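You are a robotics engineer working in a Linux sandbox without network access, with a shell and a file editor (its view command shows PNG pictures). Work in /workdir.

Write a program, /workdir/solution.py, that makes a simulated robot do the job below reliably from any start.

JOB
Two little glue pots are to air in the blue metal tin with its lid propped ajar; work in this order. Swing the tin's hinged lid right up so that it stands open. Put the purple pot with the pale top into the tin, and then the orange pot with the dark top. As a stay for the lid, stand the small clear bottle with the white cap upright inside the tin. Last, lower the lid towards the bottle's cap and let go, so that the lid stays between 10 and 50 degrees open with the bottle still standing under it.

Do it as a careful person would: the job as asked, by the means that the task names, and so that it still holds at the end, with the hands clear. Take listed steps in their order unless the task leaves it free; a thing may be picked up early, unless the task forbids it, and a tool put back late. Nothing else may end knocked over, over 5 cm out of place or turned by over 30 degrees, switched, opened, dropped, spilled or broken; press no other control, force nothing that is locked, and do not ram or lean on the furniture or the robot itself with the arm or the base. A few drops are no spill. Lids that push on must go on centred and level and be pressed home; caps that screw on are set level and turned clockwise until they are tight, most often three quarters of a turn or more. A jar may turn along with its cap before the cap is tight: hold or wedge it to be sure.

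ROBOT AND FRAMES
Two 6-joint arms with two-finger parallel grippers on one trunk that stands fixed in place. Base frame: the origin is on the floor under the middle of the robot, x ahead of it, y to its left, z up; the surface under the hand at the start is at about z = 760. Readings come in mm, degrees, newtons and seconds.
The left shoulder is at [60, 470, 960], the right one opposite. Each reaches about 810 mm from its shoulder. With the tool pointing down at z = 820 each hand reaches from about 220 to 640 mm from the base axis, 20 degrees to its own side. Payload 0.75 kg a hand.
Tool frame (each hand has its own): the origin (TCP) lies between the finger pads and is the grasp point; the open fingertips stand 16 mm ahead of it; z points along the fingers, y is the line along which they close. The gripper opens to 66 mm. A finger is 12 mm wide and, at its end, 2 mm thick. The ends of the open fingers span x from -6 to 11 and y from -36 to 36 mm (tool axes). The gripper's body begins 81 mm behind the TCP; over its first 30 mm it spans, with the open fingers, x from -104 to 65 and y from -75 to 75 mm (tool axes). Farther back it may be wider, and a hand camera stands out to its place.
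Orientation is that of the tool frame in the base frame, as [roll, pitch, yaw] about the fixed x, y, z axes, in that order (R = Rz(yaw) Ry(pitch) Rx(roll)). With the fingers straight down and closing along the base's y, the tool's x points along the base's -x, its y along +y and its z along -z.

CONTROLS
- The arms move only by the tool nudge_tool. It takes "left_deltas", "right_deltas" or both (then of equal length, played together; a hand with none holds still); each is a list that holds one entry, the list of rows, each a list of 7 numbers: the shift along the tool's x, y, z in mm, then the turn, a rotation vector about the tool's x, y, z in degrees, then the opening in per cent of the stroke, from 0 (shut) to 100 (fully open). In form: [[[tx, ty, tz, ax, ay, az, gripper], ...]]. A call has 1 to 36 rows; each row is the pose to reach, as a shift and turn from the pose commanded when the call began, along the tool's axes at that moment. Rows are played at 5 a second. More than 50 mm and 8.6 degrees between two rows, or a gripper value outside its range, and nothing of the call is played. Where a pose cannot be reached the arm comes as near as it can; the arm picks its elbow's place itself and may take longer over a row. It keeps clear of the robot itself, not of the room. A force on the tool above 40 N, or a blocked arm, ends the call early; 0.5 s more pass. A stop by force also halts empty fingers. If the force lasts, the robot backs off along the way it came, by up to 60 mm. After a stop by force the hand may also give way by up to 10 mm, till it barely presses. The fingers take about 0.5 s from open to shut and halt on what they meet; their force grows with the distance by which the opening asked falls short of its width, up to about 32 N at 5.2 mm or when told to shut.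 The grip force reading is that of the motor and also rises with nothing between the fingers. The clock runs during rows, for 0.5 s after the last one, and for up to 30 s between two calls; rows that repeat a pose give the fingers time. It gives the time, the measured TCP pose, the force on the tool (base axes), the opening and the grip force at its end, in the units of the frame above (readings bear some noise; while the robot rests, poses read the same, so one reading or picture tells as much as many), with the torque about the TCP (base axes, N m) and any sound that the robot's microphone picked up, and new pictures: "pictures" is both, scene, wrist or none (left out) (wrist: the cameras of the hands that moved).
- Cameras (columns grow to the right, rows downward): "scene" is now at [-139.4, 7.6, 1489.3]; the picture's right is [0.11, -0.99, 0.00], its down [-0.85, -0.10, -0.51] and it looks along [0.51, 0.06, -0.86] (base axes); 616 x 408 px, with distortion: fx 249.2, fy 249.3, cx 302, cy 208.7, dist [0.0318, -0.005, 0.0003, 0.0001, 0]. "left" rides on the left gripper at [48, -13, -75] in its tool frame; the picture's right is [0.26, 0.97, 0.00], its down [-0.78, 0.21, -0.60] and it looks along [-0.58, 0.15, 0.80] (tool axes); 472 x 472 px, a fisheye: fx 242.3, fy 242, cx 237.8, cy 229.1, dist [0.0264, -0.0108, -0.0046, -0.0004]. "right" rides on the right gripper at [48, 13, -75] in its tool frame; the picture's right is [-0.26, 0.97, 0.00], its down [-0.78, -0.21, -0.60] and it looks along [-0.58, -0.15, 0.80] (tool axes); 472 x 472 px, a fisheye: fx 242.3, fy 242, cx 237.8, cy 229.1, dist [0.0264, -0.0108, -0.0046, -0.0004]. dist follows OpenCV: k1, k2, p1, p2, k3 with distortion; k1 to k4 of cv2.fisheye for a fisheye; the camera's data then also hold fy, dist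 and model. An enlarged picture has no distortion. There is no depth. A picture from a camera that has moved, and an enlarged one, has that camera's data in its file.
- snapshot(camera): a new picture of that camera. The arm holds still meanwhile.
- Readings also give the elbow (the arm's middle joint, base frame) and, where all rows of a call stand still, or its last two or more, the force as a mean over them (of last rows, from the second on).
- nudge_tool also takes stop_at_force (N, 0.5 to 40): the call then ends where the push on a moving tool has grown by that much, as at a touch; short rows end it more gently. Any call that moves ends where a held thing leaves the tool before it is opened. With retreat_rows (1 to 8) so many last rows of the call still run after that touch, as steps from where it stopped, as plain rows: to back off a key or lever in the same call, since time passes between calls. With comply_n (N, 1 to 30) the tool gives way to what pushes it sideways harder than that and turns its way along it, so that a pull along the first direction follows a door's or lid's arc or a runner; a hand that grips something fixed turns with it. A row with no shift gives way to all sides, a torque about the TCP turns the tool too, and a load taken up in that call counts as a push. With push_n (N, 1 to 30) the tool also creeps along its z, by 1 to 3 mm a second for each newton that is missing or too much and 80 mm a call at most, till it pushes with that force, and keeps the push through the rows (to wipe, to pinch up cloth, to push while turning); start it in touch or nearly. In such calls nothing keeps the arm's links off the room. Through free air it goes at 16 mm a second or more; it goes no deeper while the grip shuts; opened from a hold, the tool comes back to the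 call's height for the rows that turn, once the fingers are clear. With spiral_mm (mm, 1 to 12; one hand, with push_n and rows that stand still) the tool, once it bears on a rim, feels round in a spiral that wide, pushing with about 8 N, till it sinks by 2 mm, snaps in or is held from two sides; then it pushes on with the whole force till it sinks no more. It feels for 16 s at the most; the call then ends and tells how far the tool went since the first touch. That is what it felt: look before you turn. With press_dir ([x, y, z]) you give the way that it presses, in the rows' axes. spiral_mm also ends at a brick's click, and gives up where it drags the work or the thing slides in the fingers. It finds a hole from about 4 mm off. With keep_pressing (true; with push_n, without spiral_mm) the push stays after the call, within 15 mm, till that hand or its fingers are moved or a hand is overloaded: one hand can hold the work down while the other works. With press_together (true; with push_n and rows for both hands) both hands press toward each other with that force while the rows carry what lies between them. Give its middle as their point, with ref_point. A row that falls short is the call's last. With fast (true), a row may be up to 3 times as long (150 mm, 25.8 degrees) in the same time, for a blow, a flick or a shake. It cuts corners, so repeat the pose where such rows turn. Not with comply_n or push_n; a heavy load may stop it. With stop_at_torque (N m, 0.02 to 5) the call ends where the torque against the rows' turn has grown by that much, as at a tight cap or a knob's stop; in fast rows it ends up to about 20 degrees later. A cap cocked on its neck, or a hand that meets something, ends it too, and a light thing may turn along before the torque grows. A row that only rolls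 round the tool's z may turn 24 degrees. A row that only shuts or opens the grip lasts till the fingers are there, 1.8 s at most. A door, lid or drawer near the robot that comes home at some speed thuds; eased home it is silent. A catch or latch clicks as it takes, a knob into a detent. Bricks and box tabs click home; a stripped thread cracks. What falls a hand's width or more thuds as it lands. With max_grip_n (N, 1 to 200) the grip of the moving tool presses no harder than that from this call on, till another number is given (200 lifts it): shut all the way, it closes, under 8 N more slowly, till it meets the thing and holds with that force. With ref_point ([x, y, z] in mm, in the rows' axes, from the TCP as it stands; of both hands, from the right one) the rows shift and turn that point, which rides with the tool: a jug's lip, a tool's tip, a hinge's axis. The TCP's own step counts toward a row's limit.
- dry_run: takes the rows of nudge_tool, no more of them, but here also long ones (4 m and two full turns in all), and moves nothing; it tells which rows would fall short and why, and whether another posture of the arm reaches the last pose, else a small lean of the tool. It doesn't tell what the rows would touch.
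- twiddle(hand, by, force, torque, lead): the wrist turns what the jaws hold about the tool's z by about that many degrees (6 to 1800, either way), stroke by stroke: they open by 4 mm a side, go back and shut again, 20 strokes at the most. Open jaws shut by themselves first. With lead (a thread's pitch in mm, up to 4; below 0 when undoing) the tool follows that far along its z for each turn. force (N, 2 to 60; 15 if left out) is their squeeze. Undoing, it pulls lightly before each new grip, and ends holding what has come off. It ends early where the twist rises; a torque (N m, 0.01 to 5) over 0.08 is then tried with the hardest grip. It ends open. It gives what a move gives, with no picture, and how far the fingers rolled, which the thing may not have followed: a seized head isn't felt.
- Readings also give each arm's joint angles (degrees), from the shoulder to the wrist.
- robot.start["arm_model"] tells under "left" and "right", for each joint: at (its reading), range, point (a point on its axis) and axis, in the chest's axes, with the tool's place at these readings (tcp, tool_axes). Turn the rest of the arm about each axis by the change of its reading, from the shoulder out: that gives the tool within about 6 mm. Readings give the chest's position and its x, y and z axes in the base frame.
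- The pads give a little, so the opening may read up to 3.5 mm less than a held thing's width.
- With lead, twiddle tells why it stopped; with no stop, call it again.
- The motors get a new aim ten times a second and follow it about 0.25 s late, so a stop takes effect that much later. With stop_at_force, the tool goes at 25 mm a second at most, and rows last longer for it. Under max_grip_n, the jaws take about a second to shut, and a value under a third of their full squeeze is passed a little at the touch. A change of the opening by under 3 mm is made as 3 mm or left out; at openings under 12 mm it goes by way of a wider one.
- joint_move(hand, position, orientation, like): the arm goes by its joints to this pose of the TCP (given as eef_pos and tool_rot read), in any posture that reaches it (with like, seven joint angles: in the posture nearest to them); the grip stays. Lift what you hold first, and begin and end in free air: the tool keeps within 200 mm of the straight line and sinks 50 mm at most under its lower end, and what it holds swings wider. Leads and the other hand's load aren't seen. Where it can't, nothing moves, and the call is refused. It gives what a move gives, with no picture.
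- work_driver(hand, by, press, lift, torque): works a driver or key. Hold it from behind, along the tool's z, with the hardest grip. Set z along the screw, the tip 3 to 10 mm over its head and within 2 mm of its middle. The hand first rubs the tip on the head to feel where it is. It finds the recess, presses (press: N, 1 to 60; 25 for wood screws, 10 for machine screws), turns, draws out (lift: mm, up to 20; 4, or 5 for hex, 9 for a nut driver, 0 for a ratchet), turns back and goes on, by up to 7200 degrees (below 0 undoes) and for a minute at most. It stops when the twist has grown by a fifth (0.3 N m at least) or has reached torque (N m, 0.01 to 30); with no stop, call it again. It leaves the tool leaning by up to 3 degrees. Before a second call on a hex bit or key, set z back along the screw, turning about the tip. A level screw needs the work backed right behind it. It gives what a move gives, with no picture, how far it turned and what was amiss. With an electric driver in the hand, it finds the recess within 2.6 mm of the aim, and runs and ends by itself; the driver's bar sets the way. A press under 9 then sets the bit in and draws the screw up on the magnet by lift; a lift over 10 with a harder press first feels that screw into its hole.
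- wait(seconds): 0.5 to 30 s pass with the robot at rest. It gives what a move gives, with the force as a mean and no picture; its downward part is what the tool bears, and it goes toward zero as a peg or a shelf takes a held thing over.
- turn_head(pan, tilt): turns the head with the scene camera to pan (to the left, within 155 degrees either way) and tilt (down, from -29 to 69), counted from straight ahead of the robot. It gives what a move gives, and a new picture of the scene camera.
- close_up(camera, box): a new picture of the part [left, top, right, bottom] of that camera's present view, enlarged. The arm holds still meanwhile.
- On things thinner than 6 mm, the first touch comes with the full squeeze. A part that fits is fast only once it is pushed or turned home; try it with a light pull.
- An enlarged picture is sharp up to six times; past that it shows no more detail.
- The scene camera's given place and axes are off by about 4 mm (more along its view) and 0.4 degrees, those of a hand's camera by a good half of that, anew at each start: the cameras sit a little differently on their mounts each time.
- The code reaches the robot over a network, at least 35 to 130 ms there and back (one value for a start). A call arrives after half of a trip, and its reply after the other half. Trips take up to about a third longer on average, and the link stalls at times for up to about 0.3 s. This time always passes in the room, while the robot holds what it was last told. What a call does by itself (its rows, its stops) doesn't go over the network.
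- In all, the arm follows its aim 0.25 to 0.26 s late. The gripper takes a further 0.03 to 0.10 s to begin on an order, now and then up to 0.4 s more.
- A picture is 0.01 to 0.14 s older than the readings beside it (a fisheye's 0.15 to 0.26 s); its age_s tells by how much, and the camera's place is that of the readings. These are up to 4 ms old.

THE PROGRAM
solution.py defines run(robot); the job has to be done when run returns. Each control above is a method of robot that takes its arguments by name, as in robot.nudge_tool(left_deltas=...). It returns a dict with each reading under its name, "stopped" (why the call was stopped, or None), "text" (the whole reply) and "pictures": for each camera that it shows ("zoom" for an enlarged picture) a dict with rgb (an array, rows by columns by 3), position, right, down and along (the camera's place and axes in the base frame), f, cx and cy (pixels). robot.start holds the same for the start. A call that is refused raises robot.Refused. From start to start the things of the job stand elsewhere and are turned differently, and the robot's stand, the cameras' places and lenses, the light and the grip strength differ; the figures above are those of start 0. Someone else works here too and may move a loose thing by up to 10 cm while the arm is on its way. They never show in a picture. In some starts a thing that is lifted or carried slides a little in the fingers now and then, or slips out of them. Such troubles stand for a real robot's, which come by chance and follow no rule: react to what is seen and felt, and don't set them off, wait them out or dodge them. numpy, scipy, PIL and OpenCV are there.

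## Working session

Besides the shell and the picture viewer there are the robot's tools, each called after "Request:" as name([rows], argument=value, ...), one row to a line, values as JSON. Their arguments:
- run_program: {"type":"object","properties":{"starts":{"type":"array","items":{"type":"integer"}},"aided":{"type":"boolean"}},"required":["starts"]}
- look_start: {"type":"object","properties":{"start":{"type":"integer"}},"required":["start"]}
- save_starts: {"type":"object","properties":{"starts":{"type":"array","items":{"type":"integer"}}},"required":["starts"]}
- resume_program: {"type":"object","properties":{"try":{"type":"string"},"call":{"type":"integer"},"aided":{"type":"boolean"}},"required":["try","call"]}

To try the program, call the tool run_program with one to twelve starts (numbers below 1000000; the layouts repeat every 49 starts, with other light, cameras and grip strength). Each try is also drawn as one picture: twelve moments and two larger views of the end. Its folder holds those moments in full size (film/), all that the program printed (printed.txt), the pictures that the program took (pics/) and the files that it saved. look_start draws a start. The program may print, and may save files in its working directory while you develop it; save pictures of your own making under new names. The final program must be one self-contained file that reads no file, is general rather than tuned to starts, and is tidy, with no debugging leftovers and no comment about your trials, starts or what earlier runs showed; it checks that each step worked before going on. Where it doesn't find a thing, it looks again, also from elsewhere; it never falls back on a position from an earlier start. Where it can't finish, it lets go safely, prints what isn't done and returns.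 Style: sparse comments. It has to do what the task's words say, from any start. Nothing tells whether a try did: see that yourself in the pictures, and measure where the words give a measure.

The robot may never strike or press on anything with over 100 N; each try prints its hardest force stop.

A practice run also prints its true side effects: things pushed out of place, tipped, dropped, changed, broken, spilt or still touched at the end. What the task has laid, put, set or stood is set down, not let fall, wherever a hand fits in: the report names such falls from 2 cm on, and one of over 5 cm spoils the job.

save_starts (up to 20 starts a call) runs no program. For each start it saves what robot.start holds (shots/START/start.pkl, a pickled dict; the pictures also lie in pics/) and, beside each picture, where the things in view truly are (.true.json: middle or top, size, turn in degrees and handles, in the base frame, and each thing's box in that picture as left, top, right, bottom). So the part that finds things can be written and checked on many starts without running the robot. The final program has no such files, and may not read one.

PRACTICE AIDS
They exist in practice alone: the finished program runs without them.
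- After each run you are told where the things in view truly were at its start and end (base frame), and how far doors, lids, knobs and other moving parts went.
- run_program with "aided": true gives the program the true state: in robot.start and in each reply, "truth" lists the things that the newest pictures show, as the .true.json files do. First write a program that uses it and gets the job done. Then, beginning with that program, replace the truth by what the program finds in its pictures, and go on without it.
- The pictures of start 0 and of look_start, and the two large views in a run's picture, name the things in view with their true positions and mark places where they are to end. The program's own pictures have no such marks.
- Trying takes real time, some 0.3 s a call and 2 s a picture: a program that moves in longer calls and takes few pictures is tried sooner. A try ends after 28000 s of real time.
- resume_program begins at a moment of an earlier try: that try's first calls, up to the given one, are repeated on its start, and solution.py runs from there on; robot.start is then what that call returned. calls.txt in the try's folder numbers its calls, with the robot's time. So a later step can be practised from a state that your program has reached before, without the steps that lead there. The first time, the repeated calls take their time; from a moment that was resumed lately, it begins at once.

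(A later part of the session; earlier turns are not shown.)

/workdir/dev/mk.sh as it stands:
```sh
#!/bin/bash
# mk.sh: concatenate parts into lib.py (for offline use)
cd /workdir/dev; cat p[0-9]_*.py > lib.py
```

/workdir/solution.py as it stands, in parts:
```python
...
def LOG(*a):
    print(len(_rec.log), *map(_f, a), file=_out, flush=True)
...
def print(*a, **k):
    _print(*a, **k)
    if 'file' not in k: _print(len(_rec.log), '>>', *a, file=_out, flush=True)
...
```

Request:
run_program(starts=[400,401,402,403,404,405,406,407,408,409,410,411], aided=true)

```text
start 400: the program ran to its end; ended at 346 s after 153 calls; force stops 0; side effects: none; picture: runs/029_start400/film.png
truly, at the start (base frame, mm): cash tin lid middle [429.0, -72.0, 832.0], turned to -0.0 degrees (shut 0.0, open 105.0); uv glue pot middle [412.0, -400.0, 769.0], turned 52.0 degrees; cash tin middle [428.0, -73.0, 795.0], turned 136.0 degrees; frame glue pot middle [415.0, -280.0, 769.0], turned -76.0 degrees; alcohol bottle middle [403.0, 125.0, 808.0], turned 67.0 degrees; lid middle [403.0, 125.0, 852.0], turned 67.0 degrees; steel screw dish middle [550.0, -400.0, 767.0], turned 90.0 degrees
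truly, at the end (base frame, mm): cash tin lid middle [353.0, -116.0, 857.0], turned to 16.6 degrees (shut 0.0, open 105.0); uv glue pot middle [368.0, -100.0, 773.0], turned 36.0 degrees; cash tin middle [355.0, -114.0, 795.0], turned 136.0 degrees; frame glue pot middle [320.0, -81.0, 773.0], turned -32.0 degrees; alcohol bottle middle [316.0, -28.0, 812.0], turned 66.0 degrees; nylon spudger middle [330.0, 650.0, 762.0], turned 90.0 degrees; opening pick middle [402.0, 650.0, 760.0], turned 90.0 degrees; uv curing lamp plug middle [565.0, 520.0, 802.0], turned 90.0 degrees; opening pick middle [402.0, 710.0, 760.0], turned 90.0 degrees; wireless charging pad plug middle [565.0, 370.0, 802.0], turned 90.0 degrees; steel screw dish middle [550.0, -400.0, 767.0], turned 90.0 degrees; ultrasonic bath plug middle [565.0, 710.0, 802.0], turned 90.0 degrees
truly, parts that move: cash tin lid turns from 0 (shut) to 105 (open) degrees: -0 at the start, -0 to 105 on the way, 16.6 at the end; parts box lid turns from 0 (shut) to 150 (open) degrees: -0 at the start, -0 to -0 on the way, -0 at the end; blower bulb slides from 0 (shut) to 14 (open) mm: -0 at the start, -0 to -0 on the way, -0 at the end; purple tweezers leg turns from 0 (shut) to 1 (open) degrees: -0 at the start, -0 to -0 on the way, -0 at the end; black swivel cap turns from 0 (shut) to 360 (open) degrees: -2.8 at the start, -2.8 to -2.8 on the way, -2.8 at the end
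Trying to open the lid: the tin is not where it was.
Done: the lid rests on the bottle, 16 degrees open.

start 401: the program ran to its end; ended at 340 s after 164 calls; force stops 0; side effects: none; picture: runs/029_start401/film.png
truly, at the start (base frame, mm): cash tin lid middle [458.0, 44.0, 832.0], turned to -0.0 degrees (shut 0.0, open 105.0); uv glue pot middle [277.0, -44.0, 769.0], turned 177.0 degrees; cash tin middle [459.0, 43.0, 795.0], turned -126.0 degrees; frame glue pot middle [341.0, -160.0, 769.0], turned -81.0 degrees; alcohol bottle middle [400.0, 230.0, 808.0], turned 90.0 degrees; lid middle [400.0, 230.0, 852.0], turned 90.0 degrees; screen heating plate plug middle [565.0, 320.0, 802.0], turned 90.0 degrees
truly, at the end (base frame, mm): cash tin lid middle [443.0, -23.0, 857.0], turned to 16.4 degrees (shut 0.0, open 105.0); uv glue pot middle [446.0, -22.0, 773.0], turned -123.0 degrees; cash tin middle [441.0, -22.0, 795.0], turned -117.0 degrees; frame glue pot middle [409.0, -55.0, 773.0], turned -110.0 degrees; alcohol bottle middle [429.0, 33.0, 812.0], turned 90.0 degrees; wireless charging pad plug middle [565.0, 470.0, 802.0], turned 90.0 degrees; uv curing lamp plug middle [565.0, 620.0, 802.0], turned 90.0 degrees; nylon spudger middle [330.0, 750.0, 762.0], turned 90.0 degrees; opening pick middle [402.0, 750.0, 760.0], turned 90.0 degrees; screen heating plate plug middle [565.0, 320.0, 802.0], turned 90.0 degrees
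truly, parts that move: cash tin lid turns from 0 (shut) to 105 (open) degrees: -0 at the start, -0 to 105 on the way, 16.4 at the end; parts box lid turns from 0 (shut) to 150 (open) degrees: -0 at the start, -0 to -0 on the way, -0 at the end; black swivel cap turns from 0 (shut) to 360 (open) degrees: -2.8 at the start, -2.8 to -2.8 on the way, -2.8 at the end; blower bulb slides from 0 (shut) to 14 (open) mm: -0 at the start, -0 to -0 on the way, -0 at the end
Trying to put the purple pot into the tin: the left hand did not get to its place.
Done: the lid rests on the bottle, 17 degrees open.

start 402: the program ran to its end; ended at 492 s after 216 calls; force stops 0; side effects: none; picture: runs/029_start402/film.png
truly, at the start (base frame, mm): cash tin lid middle [447.0, -27.0, 832.0], turned to -0.0 degrees (shut 0.0, open 105.0); uv glue pot middle [303.0, -277.0, 769.0], turned 119.0 degrees; cash tin middle [447.0, -28.0, 795.0], turned 162.0 degrees; frame glue pot middle [346.0, -215.0, 769.0], turned 99.0 degrees; alcohol bottle middle [421.0, 131.0, 808.0], turned 101.0 degrees; lid middle [421.0, 131.0, 852.0], turned 101.0 degrees; screen heating plate plug middle [565.0, 220.0, 802.0], turned 90.0 degrees
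truly, at the end (base frame, mm): cash tin lid middle [447.0, -30.0, 857.0], turned to 16.8 degrees (shut 0.0, open 105.0); uv glue pot middle [399.0, -30.0, 773.0], turned 134.0 degrees; cash tin middle [447.0, -28.0, 795.0], turned 162.0 degrees; frame glue pot middle [453.0, -12.0, 773.0], turned 115.0 degrees; alcohol bottle middle [414.0, 18.0, 812.0], turned 101.0 degrees; nylon spudger middle [330.0, 650.0, 762.0], turned 90.0 degrees; opening pick middle [401.0, 650.0, 760.0], turned 90.0 degrees; uv curing lamp plug middle [565.0, 520.0, 802.0], turned 90.0 degrees; wireless charging pad plug middle [565.0, 370.0, 802.0], turned 90.0 degrees; opening pick middle [401.0, 710.0, 760.0], turned 90.0 degrees; steel screw dish middle [550.0, -400.0, 767.0], turned 90.0 degrees; ultrasonic bath plug middle [565.0, 710.0, 802.0], turned 90.0 degrees
truly, parts that move: cash tin lid turns from 0 (shut) to 105 (open) degrees: -0 at the start, -0 to 105 on the way, 16.8 at the end; parts box lid turns from 0 (shut) to 150 (open) degrees: -0 at the start, -0 to -0 on the way, -0 at the end; purple tweezers leg turns from 0 (shut) to 1 (open) degrees: -0 at the start, -0 to -0 on the way, -0 at the end; blower bulb slides from 0 (shut) to 14 (open) mm: -0 at the start, -0 to -0 on the way, -0 at the end; steel tweezers leg turns from 0 (shut) to 1 (open) degrees: -0 at the start, -0 to -0 on the way, -0 at the end; black swivel cap turns from 0 (shut) to 360 (open) degrees: -2.8 at the start, -2.8 to -2.8 on the way, -2.8 at the end; parts box latch turns from 0 (shut) to 80 (open) degrees: -0 at the start, -0 to -0 on the way, -0 at the end
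Done: the lid rests on the bottle, 16 degrees open.

start 403: the program ran to its end; ended at 317 s after 149 calls; force stops 0; side effects: none; picture: runs/029_start403/film.png
truly, at the start (base frame, mm): cash tin lid middle [421.0, -82.0, 832.0], turned to -0.0 degrees (shut 0.0, open 105.0); uv glue pot middle [259.0, -291.0, 769.0], turned 2.0 degrees; cash tin middle [420.0, -81.0, 795.0], turned 63.0 degrees; frame glue pot middle [420.0, -355.0, 769.0], turned 48.0 degrees; alcohol bottle middle [385.0, 133.0, 808.0], turned 65.0 degrees; nylon spudger middle [330.0, 650.0, 762.0], turned 90.0 degrees; uv curing lamp plug middle [565.0, 520.0, 802.0], turned 90.0 degrees; opening pick middle [402.0, 650.0, 760.0], turned 90.0 degrees; wireless charging pad plug middle [565.0, 370.0, 802.0], turned 90.0 degrees
truly, at the end (base frame, mm): cash tin lid middle [416.0, -81.0, 861.0], turned to 19.3 degrees (shut 0.0, open 105.0); uv glue pot middle [436.0, -93.0, 773.0], turned 1.0 degrees; cash tin middle [419.0, -83.0, 795.0], turned 62.0 degrees; frame glue pot middle [395.0, -119.0, 773.0], turned 32.0 degrees; alcohol bottle middle [466.0, -33.0, 812.0], turned 20.0 degrees; nylon spudger middle [330.0, 650.0, 762.0], turned 90.0 degrees; opening pick middle [402.0, 650.0, 760.0], turned 90.0 degrees; uv curing lamp plug middle [565.0, 520.0, 802.0], turned 90.0 degrees; opening pick middle [402.0, 710.0, 760.0], turned 90.0 degrees; wireless charging pad plug middle [565.0, 370.0, 802.0], turned 90.0 degrees; steel screw dish middle [550.0, -400.0, 767.0], turned 90.0 degrees; ultrasonic bath plug middle [565.0, 710.0, 802.0], turned 90.0 degrees
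truly, parts that move: cash tin lid turns from 0 (shut) to 105 (open) degrees: -0 at the start, -0 to 105 on the way, 19.3 at the end; parts box lid turns from 0 (shut) to 150 (open) degrees: -0 at the start, -0 to -0 on the way, -0 at the end; blower bulb slides from 0 (shut) to 14 (open) mm: -0 at the start, -0 to -0 on the way, -0 at the end; steel tweezers leg turns from 0 (shut) to 1 (open) degrees: -0 at the start, -0 to -0 on the way, -0 at the end; black swivel cap turns from 0 (shut) to 360 (open) degrees: -2.8 at the start, -2.8 to -2.8 on the way, -2.8 at the end; purple tweezers leg turns from 0 (shut) to 1 (open) degrees: -0 at the start, -0 to -0 on the way, -0 at the end
Done: the lid rests on the bottle, 19 degrees open.

start 404: the program ran to its end; ended at 375 s after 170 calls; force stops 0; side effects: none; picture: runs/029_start404/film.png
truly, at the start (base frame, mm): cash tin lid middle [445.0, -30.0, 832.0], turned to -0.0 degrees (shut 0.0, open 105.0); uv glue pot middle [473.0, -306.0, 769.0], turned -139.0 degrees; cash tin middle [445.0, -31.0, 795.0], turned 173.0 degrees; frame glue pot middle [432.0, -219.0, 769.0], turned 9.0 degrees; alcohol bottle middle [394.0, 111.0, 808.0], turned -148.0 degrees; lid middle [394.0, 111.0, 852.0], turned -149.0 degrees; screen heating plate plug middle [565.0, 220.0, 802.0], turned 90.0 degrees
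truly, at the end (base frame, mm): cash tin lid middle [446.0, -32.0, 857.0], turned to 16.7 degrees (shut 0.0, open 105.0); uv glue pot middle [400.0, -42.0, 773.0], turned -139.0 degrees; cash tin middle [447.0, -29.0, 795.0], turned 173.0 degrees; frame glue pot middle [449.0, -30.0, 773.0], turned 24.0 degrees; alcohol bottle middle [405.0, 10.0, 812.0], turned -134.0 degrees; nylon spudger middle [330.0, 650.0, 762.0], turned 90.0 degrees; opening pick middle [402.0, 650.0, 760.0], turned 90.0 degrees; uv curing lamp plug middle [565.0, 520.0, 802.0], turned 90.0 degrees; opening pick middle [402.0, 710.0, 760.0], turned 90.0 degrees; wireless charging pad plug middle [565.0, 370.0, 802.0], turned 90.0 degrees; steel screw dish middle [550.0, -400.0, 767.0], turned 90.0 degrees; ultrasonic bath plug middle [565.0, 710.0, 802.0], turned 90.0 degrees
truly, parts that move: cash tin lid turns from 0 (shut) to 105 (open) degrees: -0 at the start, -0 to 105 on the way, 16.7 at the end; parts box lid turns from 0 (shut) to 150 (open) degrees: -0 at the start, -0 to -0 on the way, -0 at the end; purple tweezers leg turns from 0 (shut) to 1 (open) degrees: -0 at the start, -0 to -0 on the way, -0 at the end; blower bulb slides from 0 (shut) to 14 (open) mm: -0 at the start, -0 to -0 on the way, -0 at the end; black swivel cap turns from 0 (shut) to 360 (open) degrees: -2.8 at the start, -2.8 to -2.8 on the way, -2.8 at the end
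Done: the lid rests on the bottle, 16 degrees open.

start 405: the program ran to its end; ended at 388 s after 180 calls; force stops 0; side effects: none; picture: runs/029_start405/film.png
truly, at the start (base frame, mm): cash tin lid middle [451.0, -58.0, 832.0], turned to -0.0 degrees (shut 0.0, open 105.0); uv glue pot middle [268.0, -280.0, 769.0], turned 100.0 degrees; cash tin middle [452.0, -57.0, 795.0], turned -36.0 degrees; frame glue pot middle [368.0, -249.0, 769.0], turned 58.0 degrees; alcohol bottle middle [396.0, 117.0, 808.0], turned -71.0 degrees; uv curing lamp plug middle [565.0, 520.0, 802.0], turned 90.0 degrees; wireless charging pad plug middle [565.0, 370.0, 802.0], turned 90.0 degrees; opening pick middle [402.0, 650.0, 760.0], turned 90.0 degrees; nylon spudger middle [330.0, 650.0, 762.0], turned 90.0 degrees; uv curing lamp cord middle [637.0, 484.0, 778.0]; ultrasonic bath plug middle [565.0, 710.0, 802.0], turned 90.0 degrees; opening pick middle [402.0, 710.0, 760.0], turned 90.0 degrees; screen heating plate plug middle [565.0, 220.0, 802.0], turned 90.0 degrees; wireless charging pad cord middle [638.0, 334.0, 778.0]; lid middle [396.0, 117.0, 852.0], turned -71.0 degrees; steel screw dish middle [550.0, -400.0, 767.0], turned 90.0 degrees
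truly, at the end (base frame, mm): cash tin lid middle [393.0, -39.0, 861.0], turned to 19.1 degrees (shut 0.0, open 105.0); uv glue pot middle [401.0, -70.0, 773.0], turned 115.0 degrees; cash tin middle [391.0, -42.0, 795.0], turned -36.0 degrees; frame glue pot middle [457.0, -66.0, 773.0], turned 42.0 degrees; alcohol bottle middle [345.0, -33.0, 812.0], turned -101.0 degrees; nylon spudger middle [330.0, 650.0, 762.0], turned 90.0 degrees; opening pick middle [402.0, 650.0, 760.0], turned 90.0 degrees; uv curing lamp plug middle [565.0, 520.0, 802.0], turned 90.0 degrees; wireless charging pad plug middle [565.0, 370.0, 802.0], turned 90.0 degrees; opening pick middle [402.0, 710.0, 760.0], turned 90.0 degrees; steel screw dish middle [550.0, -400.0, 767.0], turned 90.0 degrees; ultrasonic bath plug middle [565.0, 710.0, 802.0], turned 90.0 degrees
truly, parts that move: cash tin lid turns from 0 (shut) to 105 (open) degrees: -0 at the start, -0 to 105 on the way, 19.1 at the end; parts box lid turns from 0 (shut) to 150 (open) degrees: -0 at the start, -0 to -0 on the way, -0 at the end; purple tweezers leg turns from 0 (shut) to 1 (open) degrees: -0 at the start, -0 to -0 on the way, -0 at the end; black swivel cap turns from 0 (shut) to 360 (open) degrees: -2.8 at the start, -2.8 to -2.8 on the way, -2.8 at the end; blower bulb slides from 0 (shut) to 14 (open) mm: -0 at the start, -0 to -0 on the way, -0 at the end
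Trying to open the lid: the tin is not where it was.
Done: the lid rests on the bottle, 19 degrees open.

start 406: the program ran to its end; ended at 379 s after 167 calls; force stops 0; side effects: none; picture: runs/029_start406/film.png
truly, at the start (base frame, mm): cash tin lid middle [452.0, -94.0, 832.0], turned to -0.0 degrees (shut 0.0, open 105.0); uv glue pot middle [462.0, -234.0, 769.0], turned -143.0 degrees; cash tin middle [452.0, -95.0, 795.0], turned -171.0 degrees; frame glue pot middle [421.0, -374.0, 769.0], turned 32.0 degrees; alcohol bottle middle [399.0, 111.0, 808.0], turned 27.0 degrees; lid middle [399.0, 111.0, 852.0], turned 26.0 degrees; screen heating plate plug middle [565.0, 220.0, 802.0], turned 90.0 degrees
truly, at the end (base frame, mm): cash tin lid middle [452.0, -96.0, 854.0], turned to 14.3 degrees (shut 0.0, open 105.0); uv glue pot middle [451.0, -94.0, 773.0], turned -127.0 degrees; cash tin middle [452.0, -94.0, 795.0], turned -171.0 degrees; frame glue pot middle [388.0, -107.0, 773.0], turned 16.0 degrees; alcohol bottle middle [377.0, -53.0, 812.0], turned 11.0 degrees; nylon spudger middle [330.0, 650.0, 762.0], turned 90.0 degrees; opening pick middle [402.0, 650.0, 760.0], turned 90.0 degrees; uv curing lamp plug middle [565.0, 520.0, 802.0], turned 90.0 degrees; opening pick middle [402.0, 710.0, 760.0], turned 90.0 degrees; wireless charging pad plug middle [565.0, 370.0, 802.0], turned 90.0 degrees; steel screw dish middle [550.0, -400.0, 767.0], turned 90.0 degrees; ultrasonic bath plug middle [565.0, 710.0, 802.0], turned 90.0 degrees
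truly, parts that move: cash tin lid turns from 0 (shut) to 105 (open) degrees: -0 at the start, -0 to 105 on the way, 14.3 at the end; parts box lid turns from 0 (shut) to 150 (open) degrees: -0 at the start, -0 to -0 on the way, -0 at the end; blower bulb slides from 0 (shut) to 14 (open) mm: -0 at the start, -0 to -0 on the way, -0 at the end; purple tweezers leg turns from 0 (shut) to 1 (open) degrees: -0 at the start, -0 to -0 on the way, -0 at the end; black swivel cap turns from 0 (shut) to 360 (open) degrees: -2.8 at the start, -2.8 to -2.8 on the way, -2.8 at the end; parts box latch turns from 0 (shut) to 80 (open) degrees: -0 at the start, -0 to -0 on the way, -0 at the end
Done: the lid rests on the bottle, 14 degrees open.

start 407: the program ran to its end; ended at 376 s after 172 calls; force stops 0; side effects: none; picture: runs/029_start407/film.png
truly, at the start (base frame, mm): cash tin lid middle [438.0, -60.0, 832.0], turned to -0.0 degrees (shut 0.0, open 105.0); uv glue pot middle [299.0, -352.0, 769.0], turned 68.0 degrees; cash tin middle [437.0, -59.0, 795.0], turned 28.0 degrees; frame glue pot middle [428.0, -299.0, 769.0], turned 116.0 degrees; alcohol bottle middle [408.0, 114.0, 808.0], turned 75.0 degrees; nylon spudger middle [330.0, 650.0, 762.0], turned 90.0 degrees; uv curing lamp plug middle [565.0, 520.0, 802.0], turned 90.0 degrees; opening pick middle [402.0, 650.0, 760.0], turned 90.0 degrees; wireless charging pad plug middle [565.0, 370.0, 802.0], turned 90.0 degrees
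truly, at the end (base frame, mm): cash tin lid middle [435.0, -55.0, 868.0], turned to 24.4 degrees (shut 0.0, open 105.0); uv glue pot middle [426.0, -86.0, 773.0], turned 38.0 degrees; cash tin middle [438.0, -61.0, 795.0], turned 27.0 degrees; frame glue pot middle [377.0, -88.0, 773.0], turned 116.0 degrees; alcohol bottle middle [474.0, -39.0, 812.0], turned 120.0 degrees; nylon spudger middle [330.0, 650.0, 762.0], turned 90.0 degrees; opening pick middle [402.0, 650.0, 760.0], turned 90.0 degrees; uv curing lamp plug middle [565.0, 520.0, 802.0], turned 90.0 degrees; opening pick middle [402.0, 710.0, 760.0], turned 90.0 degrees; wireless charging pad plug middle [565.0, 370.0, 802.0], turned 90.0 degrees; steel screw dish middle [550.0, -400.0, 767.0], turned 90.0 degrees; ultrasonic bath plug middle [565.0, 710.0, 802.0], turned 90.0 degrees
truly, parts that move: cash tin lid turns from 0 (shut) to 105 (open) degrees: -0 at the start, -0 to 105 on the way, 24.4 at the end; parts box lid turns from 0 (shut) to 150 (open) degrees: -0 at the start, -0 to -0 on the way, -0 at the end; purple tweezers leg turns from 0 (shut) to 1 (open) degrees: -0 at the start, -0 to -0 on the way, -0 at the end; blower bulb slides from 0 (shut) to 14 (open) mm: -0 at the start, -0 to -0 on the way, -0 at the end; green swivel cap turns from 0 (shut) to 360 (open) degrees: -2.9 at the start, -2.9 to -2.9 on the way, -2.9 at the end
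Done: the lid rests on the bottle, 24 degrees open.

start 408: the program ran to its end; ended at 385 s after 168 calls; force stops 0; side effects: none; picture: runs/029_start408/film.png
truly, at the start (base frame, mm): cash tin lid middle [446.0, -105.0, 832.0], turned to -0.0 degrees (shut 0.0, open 105.0); uv glue pot middle [334.0, -373.0, 769.0], turned -37.0 degrees; cash tin middle [445.0, -104.0, 795.0], turned 24.0 degrees; frame glue pot middle [413.0, -279.0, 769.0], turned 149.0 degrees; alcohol bottle middle [397.0, 148.0, 808.0], turned 20.0 degrees; uv curing lamp plug middle [565.0, 520.0, 802.0], turned 90.0 degrees; wireless charging pad plug middle [565.0, 370.0, 802.0], turned 90.0 degrees; opening pick middle [402.0, 650.0, 760.0], turned 90.0 degrees; nylon spudger middle [330.0, 650.0, 762.0], turned 90.0 degrees; uv curing lamp cord middle [637.0, 484.0, 778.0]; lid middle [397.0, 148.0, 852.0], turned 20.0 degrees; ultrasonic bath plug middle [565.0, 710.0, 802.0], turned 90.0 degrees; opening pick middle [402.0, 710.0, 760.0], turned 90.0 degrees; screen heating plate plug middle [565.0, 220.0, 802.0], turned 90.0 degrees; wireless charging pad cord middle [638.0, 334.0, 778.0]; steel screw dish middle [550.0, -400.0, 767.0], turned 90.0 degrees
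truly, at the end (base frame, mm): cash tin lid middle [444.0, -100.0, 867.0], turned to 23.6 degrees (shut 0.0, open 105.0); uv glue pot middle [435.0, -131.0, 773.0], turned -66.0 degrees; cash tin middle [447.0, -106.0, 795.0], turned 25.0 degrees; frame glue pot middle [386.0, -132.0, 773.0], turned -150.0 degrees; alcohol bottle middle [464.0, -97.0, 812.0], turned 35.0 degrees; nylon spudger middle [330.0, 650.0, 762.0], turned 90.0 degrees; opening pick middle [402.0, 650.0, 760.0], turned 90.0 degrees; uv curing lamp plug middle [565.0, 520.0, 802.0], turned 90.0 degrees; opening pick middle [402.0, 710.0, 760.0], turned 90.0 degrees; wireless charging pad plug middle [565.0, 370.0, 802.0], turned 90.0 degrees; steel screw dish middle [550.0, -400.0, 767.0], turned 90.0 degrees; ultrasonic bath plug middle [565.0, 710.0, 802.0], turned 90.0 degrees
truly, parts that move: cash tin lid turns from 0 (shut) to 105 (open) degrees: -0 at the start, -0 to 105 on the way, 23.6 at the end; parts box lid turns from 0 (shut) to 150 (open) degrees: -0 at the start, -0 to -0 on the way, -0 at the end; black swivel cap turns from 0 (shut) to 360 (open) degrees: -2.8 at the start, -2.8 to -2.8 on the way, -2.8 at the end; blower bulb slides from 0 (shut) to 14 (open) mm: -0 at the start, -0 to -0 on the way, -0 at the end; purple tweezers leg turns from 0 (shut) to 1 (open) degrees: -0 at the start, -0 to -0 on the way, -0 at the end
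Done: the lid rests on the bottle, 24 degrees open.

start 409: the program ran to its end; ended at 426 s after 186 calls; force stops 0; side effects: none; picture: runs/029_start409/film.png
truly, at the start (base frame, mm): cash tin lid middle [428.0, -61.0, 832.0], turned to -0.0 degrees (shut 0.0, open 105.0); uv glue pot middle [436.0, -333.0, 769.0], turned 94.0 degrees; cash tin middle [427.0, -60.0, 795.0], turned 56.0 degrees; frame glue pot middle [303.0, -276.0, 769.0], turned 89.0 degrees; alcohol bottle middle [404.0, 141.0, 808.0], turned 68.0 degrees; lid middle [404.0, 141.0, 852.0], turned 68.0 degrees; screen heating plate plug middle [565.0, 220.0, 802.0], turned 90.0 degrees
truly, at the end (base frame, mm): cash tin lid middle [412.0, -70.0, 861.0], turned to 19.2 degrees (shut 0.0, open 105.0); uv glue pot middle [417.0, -72.0, 773.0], turned 64.0 degrees; cash tin middle [415.0, -72.0, 795.0], turned 52.0 degrees; frame glue pot middle [402.0, -117.0, 773.0], turned 89.0 degrees; alcohol bottle middle [470.0, -31.0, 812.0], turned 53.0 degrees; nylon spudger middle [330.0, 650.0, 762.0], turned 90.0 degrees; opening pick middle [402.0, 650.0, 760.0], turned 90.0 degrees; uv curing lamp plug middle [565.0, 520.0, 802.0], turned 90.0 degrees; opening pick middle [402.0, 710.0, 760.0], turned 90.0 degrees; wireless charging pad plug middle [565.0, 370.0, 802.0], turned 90.0 degrees; steel screw dish middle [550.0, -400.0, 767.0], turned 90.0 degrees; ultrasonic bath plug middle [565.0, 710.0, 802.0], turned 90.0 degrees
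truly, parts that move: cash tin lid turns from 0 (shut) to 105 (open) degrees: -0 at the start, -0 to 105 on the way, 19.2 at the end; parts box lid turns from 0 (shut) to 150 (open) degrees: -0 at the start, -0 to -0 on the way, -0 at the end; blower bulb slides from 0 (shut) to 14 (open) mm: -0 at the start, -0 to -0 on the way, -0 at the end; purple tweezers leg turns from 0 (shut) to 1 (open) degrees: -0 at the start, -0 to -0 on the way, -0 at the end; black swivel cap turns from 0 (shut) to 360 (open) degrees: -2.8 at the start, -2.8 to -2.8 on the way, -2.8 at the end
Done: the lid rests on the bottle, 19 degrees open.

start 410: the program ran to its end; ended at 383 s after 173 calls; force stops 0; side effects: none; picture: runs/029_start410/film.png
truly, at the start (base frame, mm): cash tin lid middle [471.0, -51.0, 832.0], turned to -0.0 degrees (shut 0.0, open 105.0); uv glue pot middle [351.0, -369.0, 769.0], turned -173.0 degrees; cash tin middle [471.0, -52.0, 795.0], turned -161.0 degrees; frame glue pot middle [457.0, -267.0, 769.0], turned 166.0 degrees; alcohol bottle middle [413.0, 179.0, 808.0], turned 22.0 degrees; lid middle [413.0, 179.0, 852.0], turned 22.0 degrees
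truly, at the end (base frame, mm): cash tin lid middle [455.0, -29.0, 854.0], turned to 14.4 degrees (shut 0.0, open 105.0); uv glue pot middle [414.0, -46.0, 773.0], turned -158.0 degrees; cash tin middle [454.0, -27.0, 795.0], turned -160.0 degrees; alcohol bottle middle [392.0, 5.0, 812.0], turned 7.0 degrees; nylon spudger middle [330.0, 700.0, 762.0], turned 90.0 degrees; uv curing lamp plug middle [565.0, 570.0, 802.0], turned 90.0 degrees; wireless charging pad plug middle [565.0, 420.0, 802.0], turned 90.0 degrees; opening pick middle [402.0, 700.0, 760.0], turned 90.0 degrees; opening pick middle [402.0, 760.0, 760.0], turned 90.0 degrees; steel screw dish middle [550.0, -350.0, 767.0], turned 90.0 degrees
truly, parts that move: cash tin lid turns from 0 (shut) to 105 (open) degrees: -0 at the start, -0 to 105 on the way, 14.4 at the end; parts box lid turns from 0 (shut) to 150 (open) degrees: -0 at the start, -0 to -0 on the way, -0 at the end; blower bulb slides from 0 (shut) to 14 (open) mm: -0 at the start, -0 to -0 on the way, -0 at the end; black swivel cap turns from 0 (shut) to 360 (open) degrees: -2.8 at the start, -2.8 to -2.8 on the way, -2.8 at the end; purple tweezers leg turns from 0 (shut) to 1 (open) degrees: -0 at the start, -0 to -0 on the way, -0 at the end
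Done: the lid rests on the bottle, 14 degrees open.

start 411: the program ran to its end; ended at 396 s after 179 calls; force stops 0; side effects: none; picture: runs/029_start411/film.png
truly, at the start (base frame, mm): cash tin lid middle [451.0, -58.0, 832.0], turned to -0.0 degrees (shut 0.0, open 105.0); uv glue pot middle [306.0, -269.0, 769.0], turned -3.0 degrees; cash tin middle [451.0, -57.0, 795.0], turned 13.0 degrees; frame glue pot middle [437.0, -209.0, 769.0], turned -94.0 degrees; alcohol bottle middle [407.0, 129.0, 808.0], turned -73.0 degrees; lid middle [407.0, 129.0, 852.0], turned -73.0 degrees; steel screw dish middle [550.0, -400.0, 767.0], turned 90.0 degrees; screen heating plate plug middle [565.0, 220.0, 802.0], turned 90.0 degrees
truly, at the end (base frame, mm): cash tin lid middle [373.0, -19.0, 856.0], turned to 15.9 degrees (shut 0.0, open 105.0); uv glue pot middle [376.0, -38.0, 773.0], turned -2.0 degrees; cash tin middle [373.0, -21.0, 795.0], turned 12.0 degrees; frame glue pot middle [440.0, -5.0, 773.0], turned -93.0 degrees; alcohol bottle middle [340.0, -69.0, 812.0], turned -46.0 degrees; nylon spudger middle [330.0, 650.0, 762.0], turned 90.0 degrees; opening pick middle [402.0, 650.0, 760.0], turned 90.0 degrees; uv curing lamp plug middle [565.0, 520.0, 802.0], turned 90.0 degrees; opening pick middle [402.0, 710.0, 760.0], turned 90.0 degrees; wireless charging pad plug middle [565.0, 370.0, 802.0], turned 90.0 degrees; steel screw dish middle [550.0, -400.0, 767.0], turned 90.0 degrees; ultrasonic bath plug middle [565.0, 710.0, 802.0], turned 90.0 degrees
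truly, parts that move: cash tin lid turns from 0 (shut) to 105 (open) degrees: -0 at the start, -0 to 105 on the way, 15.9 at the end; parts box lid turns from 0 (shut) to 150 (open) degrees: -0 at the start, -0 to -0 on the way, -0 at the end; blower bulb slides from 0 (shut) to 14 (open) mm: -0 at the start, -0 to -0 on the way, -0 at the end; purple tweezers leg turns from 0 (shut) to 1 (open) degrees: -0 at the start, -0 to -0 on the way, -0 at the end; curing lamp lid turns from 0 (shut) to 105 (open) degrees: -0 at the start, -0 to -0 on the way, -0 at the end; black swivel cap turns from 0 (shut) to 360 (open) degrees: -2.8 at the start, -2.8 to -2.8 on the way, -2.8 at the end
Trying to open the lid: the tin is not where it was.
Done: the lid rests on the bottle, 16 degrees open.
```

```bash
cd /workdir/runs && grep -v "sink" 029_start401/log.txt | cut -c1-200 | head -120
```

```text
1   T cash tin lid -0.00
1   T uv glue pot [277.0, -44.0, 769.0]  0
1   T cash tin [459.0, 43.0, 795.0] -126.00 0
1   T frame glue pot [341.0, -160.0, 769.0]  0
1   T alcohol bottle [400.0, 230.0, 808.0]  0
41 scene tin Tin(457.3,43.4,-125.7,0.0) 0.94
42 spot purple pot 0.38 [ 339.2 -159.6  760. ] False
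43 spot purple pot 0.86 [274.1 -44.  760. ] False
44 spot orange pot 1.00 [ 338.3 -159.2  760. ] False
45 spot bottle 0.79 [556.5 480.6 760. ] False
45 spot bottle 0.58 [527.4 401.  760. ] False
45 spot bottle 0.56 [468.2 399.3 760. ] False
46 spot bottle 1.00 [397.1 229.9 760. ] False
46 NEXT open the lid
46 swing left 1 -0.00 [24. 24. 24. 32. 32. 36. 48. 60.] 0.95
48 wrist tin Tin(458.7,41.8,-125.7,0.0) -0.04 all=0.93
50 wrist tin Tin(458.4,42.0,-125.8,0.0) 0.50 all=0.98
51 at tab [ 0.8 -0.3 -0. ]
53   T cash tin lid 52.60
54   T cash tin lid 104.80
54 lid 104.00 [1.  0.4 0.8] 49.90
55   T cash tin lid 105.00
60 scene tin Tin(456.2,42.7,-125.8,105.0) 0.94
61 spot purple pot 0.84 [274.1 -43.9 760. ] False
62 spot orange pot 1.00 [ 338.3 -159.1  760. ] False
63 spot bottle 1.00 [397.2 229.9 760. ] False
63 NEXT put the purple pot into the tin
63 carry purple pot left 4.93 [275.6 -43.1 780.9  30.   10.    0. ] [484.2  79.6 784.9  15.   10.    0. ] 3 903.42
65   T cash tin [438.0, -21.0, 795.0] -118.00 0
66 spot purple pot 0.96 [274.3 -45.1 760. ] False
67   T cash tin [442.0, -23.0, 795.0] -117.00 0
68 spot purple pot 0.94 [273.  -44.9 760. ] False
69   T cash tin [443.0, -24.0, 795.0] -117.00 0
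69 >> Trying to put the purple pot into the tin: the left hand did not get to its place.
74 scene tin Tin(465.6,42.2,-128.6,65.4) 0.23
75 scene tin Tin(440.3,-23.2,-116.5,105.0) 0.92
76 spot purple pot 0.84 [274.2 -44.  760. ] False
77 spot orange pot 1.00 [ 338.4 -159.1  760. ] False
78 spot bottle 1.00 [397.2 229.9 760. ] False
78 NEXT put the purple pot into the tin
78 carry purple pot right 4.95 [275.7 -44.8 780.9 -30.   10.    0. ] [441.8 -22.4 784.9  30.   10.    0. ] 5 887.69
81 spot purple pot 0.98 [274. -43. 760.] False
83 spot purple pot 0.97 [273.5 -43.1 760. ] False
84 at thing [ 0.2 -0.6 -1. ]
85   T uv glue pot [277.0, -45.0, 769.0]  0
85 width 32.90
86   T uv glue pot [277.0, -44.0, 826.0]  0
87   T uv glue pot [444.0, -24.0, 866.0]  0
88 wrist tin Tin(443.6,-23.5,-116.6,105.0) 2.47 all=0.85
89   T uv glue pot [448.0, -24.0, 784.0]  0
90   T uv glue pot [448.0, -23.0, 779.0]  0
91   T uv glue pot [448.0, -24.0, 773.0]  0
91 at floor [-0.6 -0.2 -0.1] 32.90
95 spot purple pot 0.76 [444.2 -23.9 764. ] False
99 scene tin Tin(440.3,-23.4,-116.5,105.0) 0.94
100 spot orange pot 1.00 [ 338.4 -159.1  760. ] False
101 spot bottle 1.00 [397.2 229.9 760. ] False
101 NEXT put the orange pot into the tin
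101 carry orange pot right 5.47 [ 340.1 -156.2  780.5   60.     0.     0. ] [407.  -54.  784.5  30.    0.    0. ] 3 895.82
103 spot orange pot 0.96 [ 339.  -159.5  760. ] False
105 spot orange pot 0.68 [ 338.5 -159.8  760. ] False
106 at thing [-0.2  0.3 -0. ]
107   T frame glue pot [342.0, -161.0, 769.0]  0
107 width 32.20
108   T frame glue pot [341.0, -161.0, 826.0]  0
109   T frame glue pot [406.0, -55.0, 866.0]  0
110 wrist tin Tin(442.3,-23.7,-116.5,105.0) 0.15 all=0.85
111   T frame glue pot [410.0, -56.0, 782.0]  0
112   T frame glue pot [411.0, -55.0, 778.0]  1
113   T frame glue pot [411.0, -56.0, 773.0]  0
113 at floor [-0.9 -0.1 -0.5] 32.20
117 spot orange pot 0.91 [408.8 -55.9 764. ] False
121 scene tin Tin(440.3,-23.4,-116.5,105.0) 0.94
122 spot bottle 1.00 [397.2 229.9 760. ] False
122 NEXT put the bottle into the tin
122 carry bottle left 0.78 [399.  228.1 821.5 -45.   10.    0. ] [430.   31.1 825.5 -45.   10.    0. ] 4 956.44
124 fit bottle 0.90 [397.2 229.1 760. ] 0.00 1.77
126 fit bottle 0.91 [397.4 229.3 760. ] 0.00 4.98
127 at thing [-0.1 -0.2  0.4]
128 width 32.00
129   T alcohol bottle [400.0, 229.0, 887.0]  0
130   T alcohol bottle [431.0, 36.0, 924.0]  0
131 wrist tin Tin(441.0,-25.4,-116.7,105.0) -1.96 all=0.82
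132   T alcohol bottle [431.0, 33.0, 840.0]  0
133   T alcohol bottle [431.0, 33.0, 834.0]  0
134   T alcohol bottle [432.0, 32.0, 829.0]  0
135   T alcohol bottle [431.0, 32.0, 826.0]  0
136   T alcohol bottle [431.0, 33.0, 820.0]  0
137   T alcohol bottle [431.0, 32.0, 814.0]  0
138   T alcohol bottle [431.0, 31.0, 812.0]  0
138 at floor [ 0.5  0.5 -1.1] 32.00
142 fit bottle 0.95 [427.9  30.7 764. ] 0.00 -45.05
146 scene tin Tin(440.3,-23.4,-116.5,105.0) 0.93
147 spot bottle 1.00 [428.4  31.8 764. ] False
147 NEXT lower the lid onto the bottle
147 swing left 1 -0.00 [80. 72. 72. 72. 72. 72. 72.] 0.91
150 wrist tin Tin(441.0,-24.8,-116.6,105.0) 1.41 all=1.00
152 wrist tin Tin(442.0,-24.7,-116.4,105.0) 1.37 all=1.00
155 at tab [ 0.1  0.9 -2. ]
157   T cash tin lid 52.60
157   T cash tin [443.0, -23.0, 795.0] -117.00 0
158   T cash tin lid 16.50
158   T uv glue pot [446.0, -22.0, 773.0]  0
158   T cash tin [441.0, -22.0, 795.0] -117.00 0
158   T frame glue pot [409.0, -55.0, 773.0]  0
158   T alcohol bottle [429.0, 33.0, 812.0]  0
158 lid 16.86 [-1.9 -0.6 -3.3] 49.90
159   T cash tin lid 16.40
164 scene tin Tin(439.6,-21.8,-116.4,16.5) 1.03
164 >> Done: the lid rests on the bottle, 17 degrees open.
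```

```bash
cd /workdir/runs && grep -E "T cash tin|NEXT|swing|slide|lid " 029_start409/log.txt | cut -c1-200 | head -70
```

```text
1   T cash tin lid -0.00
1   T cash tin [427.0, -60.0, 795.0] 56.00 0
44 NEXT open the lid
44 slide [409.5 -79.7]
44 swing right 1 -4.00 [4.] 3.62
53   T cash tin [417.0, -72.0, 795.0] 53.00 0
61 NEXT open the lid
86 NEXT open the lid
86 swing right 1 -4.00 [20. 12.  4.  0.  4. 28. 48. 52.] 2.09
92   T cash tin lid 0.40
93   T cash tin lid 51.30
93   T cash tin [416.0, -73.0, 795.0] 52.00 0
94   T cash tin lid 90.10
94   T cash tin [415.0, -72.0, 795.0] 52.00 0
95   T cash tin lid 103.30
95   T cash tin [414.0, -72.0, 795.0] 52.00 0
95 lid 104.00 [-0.6 -0.1 -1.5] 50.00
96   T cash tin lid 105.00
104 NEXT put the purple pot into the tin
126 NEXT put the orange pot into the tin
146 NEXT put the bottle into the tin
172 NEXT lower the lid onto the bottle
172 swing right 1 -4.00 [48. 48. 40. 16.  8.  8.  8.] 1.65
179   T cash tin lid 104.90
180   T cash tin lid 60.20
180   T cash tin [415.0, -72.0, 795.0] 52.00 0
181   T cash tin lid 19.20
181 lid 19.32 [ 1.6 -1.5 -1.8] 49.80
186 >> Done: the lid rests on the bottle, 19 degrees open.
```

```bash
cd /workdir/dev && cat > final.sh <<'E'
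#!/bin/bash
# final.sh: tidy build without LOG lines or wrapper
cd /workdir/dev; ./mk.sh; grep -v '^\s*LOG(' lib.py > ../solution.py
python -m py_compile ../solution.py && grep -c LOG ../solution.py; wc -l ../solution.py
E
chmod +x final.sh; ./final.sh; python - <<'E'
import ast,collections,re
src=open('/workdir/solution.py').read()
tree=ast.parse(src)
# unused names / attributes
names=collections.Counter(re.findall(r'[A-Za-z_][A-Za-z_0-9]*',src))
for node in ast.walk(tree):
    if isinstance(node,(ast.FunctionDef,ast.ClassDef)) and names[node.name]<2: print('unused def',node.name)
    if isinstance(node,ast.FunctionDef):
        st={n.id for n in ast.walk(node) if isinstance(n,ast.Name) and isinstance(n.ctx,ast.Store)}
        ld={n.id for n in ast.walk(node) if isinstance(n,ast.Name) and isinstance(n.ctx,ast.Load)}
        for v in st-ld-{'_'}: print('unused local',node.name,v)
        for a in node.args.args:
            if a.arg not in ld and a.arg not in('self','_'): print('unused arg',node.name,a.arg)
for node in tree.body:
    if isinstance(node,ast.Assign):
        for n in ast.walk(node):
            if isinstance(n,ast.Name) and isinstance(n.ctx,ast.Store) and names[n.id]<2: print('unused const',n.id)
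    if isinstance(node,(ast.Import,ast.ImportFrom)):
        for a in node.names:
            if names[(a.asname or a.name)]<2: print('unused import',a.name)
print(max(len(l) for l in src.split('\n')), sum(len(l)>120 for l in src.split('\n')))
E
```

```text
0
1881 ../solution.py
unused def run
unused def __getitem__
133 34
```

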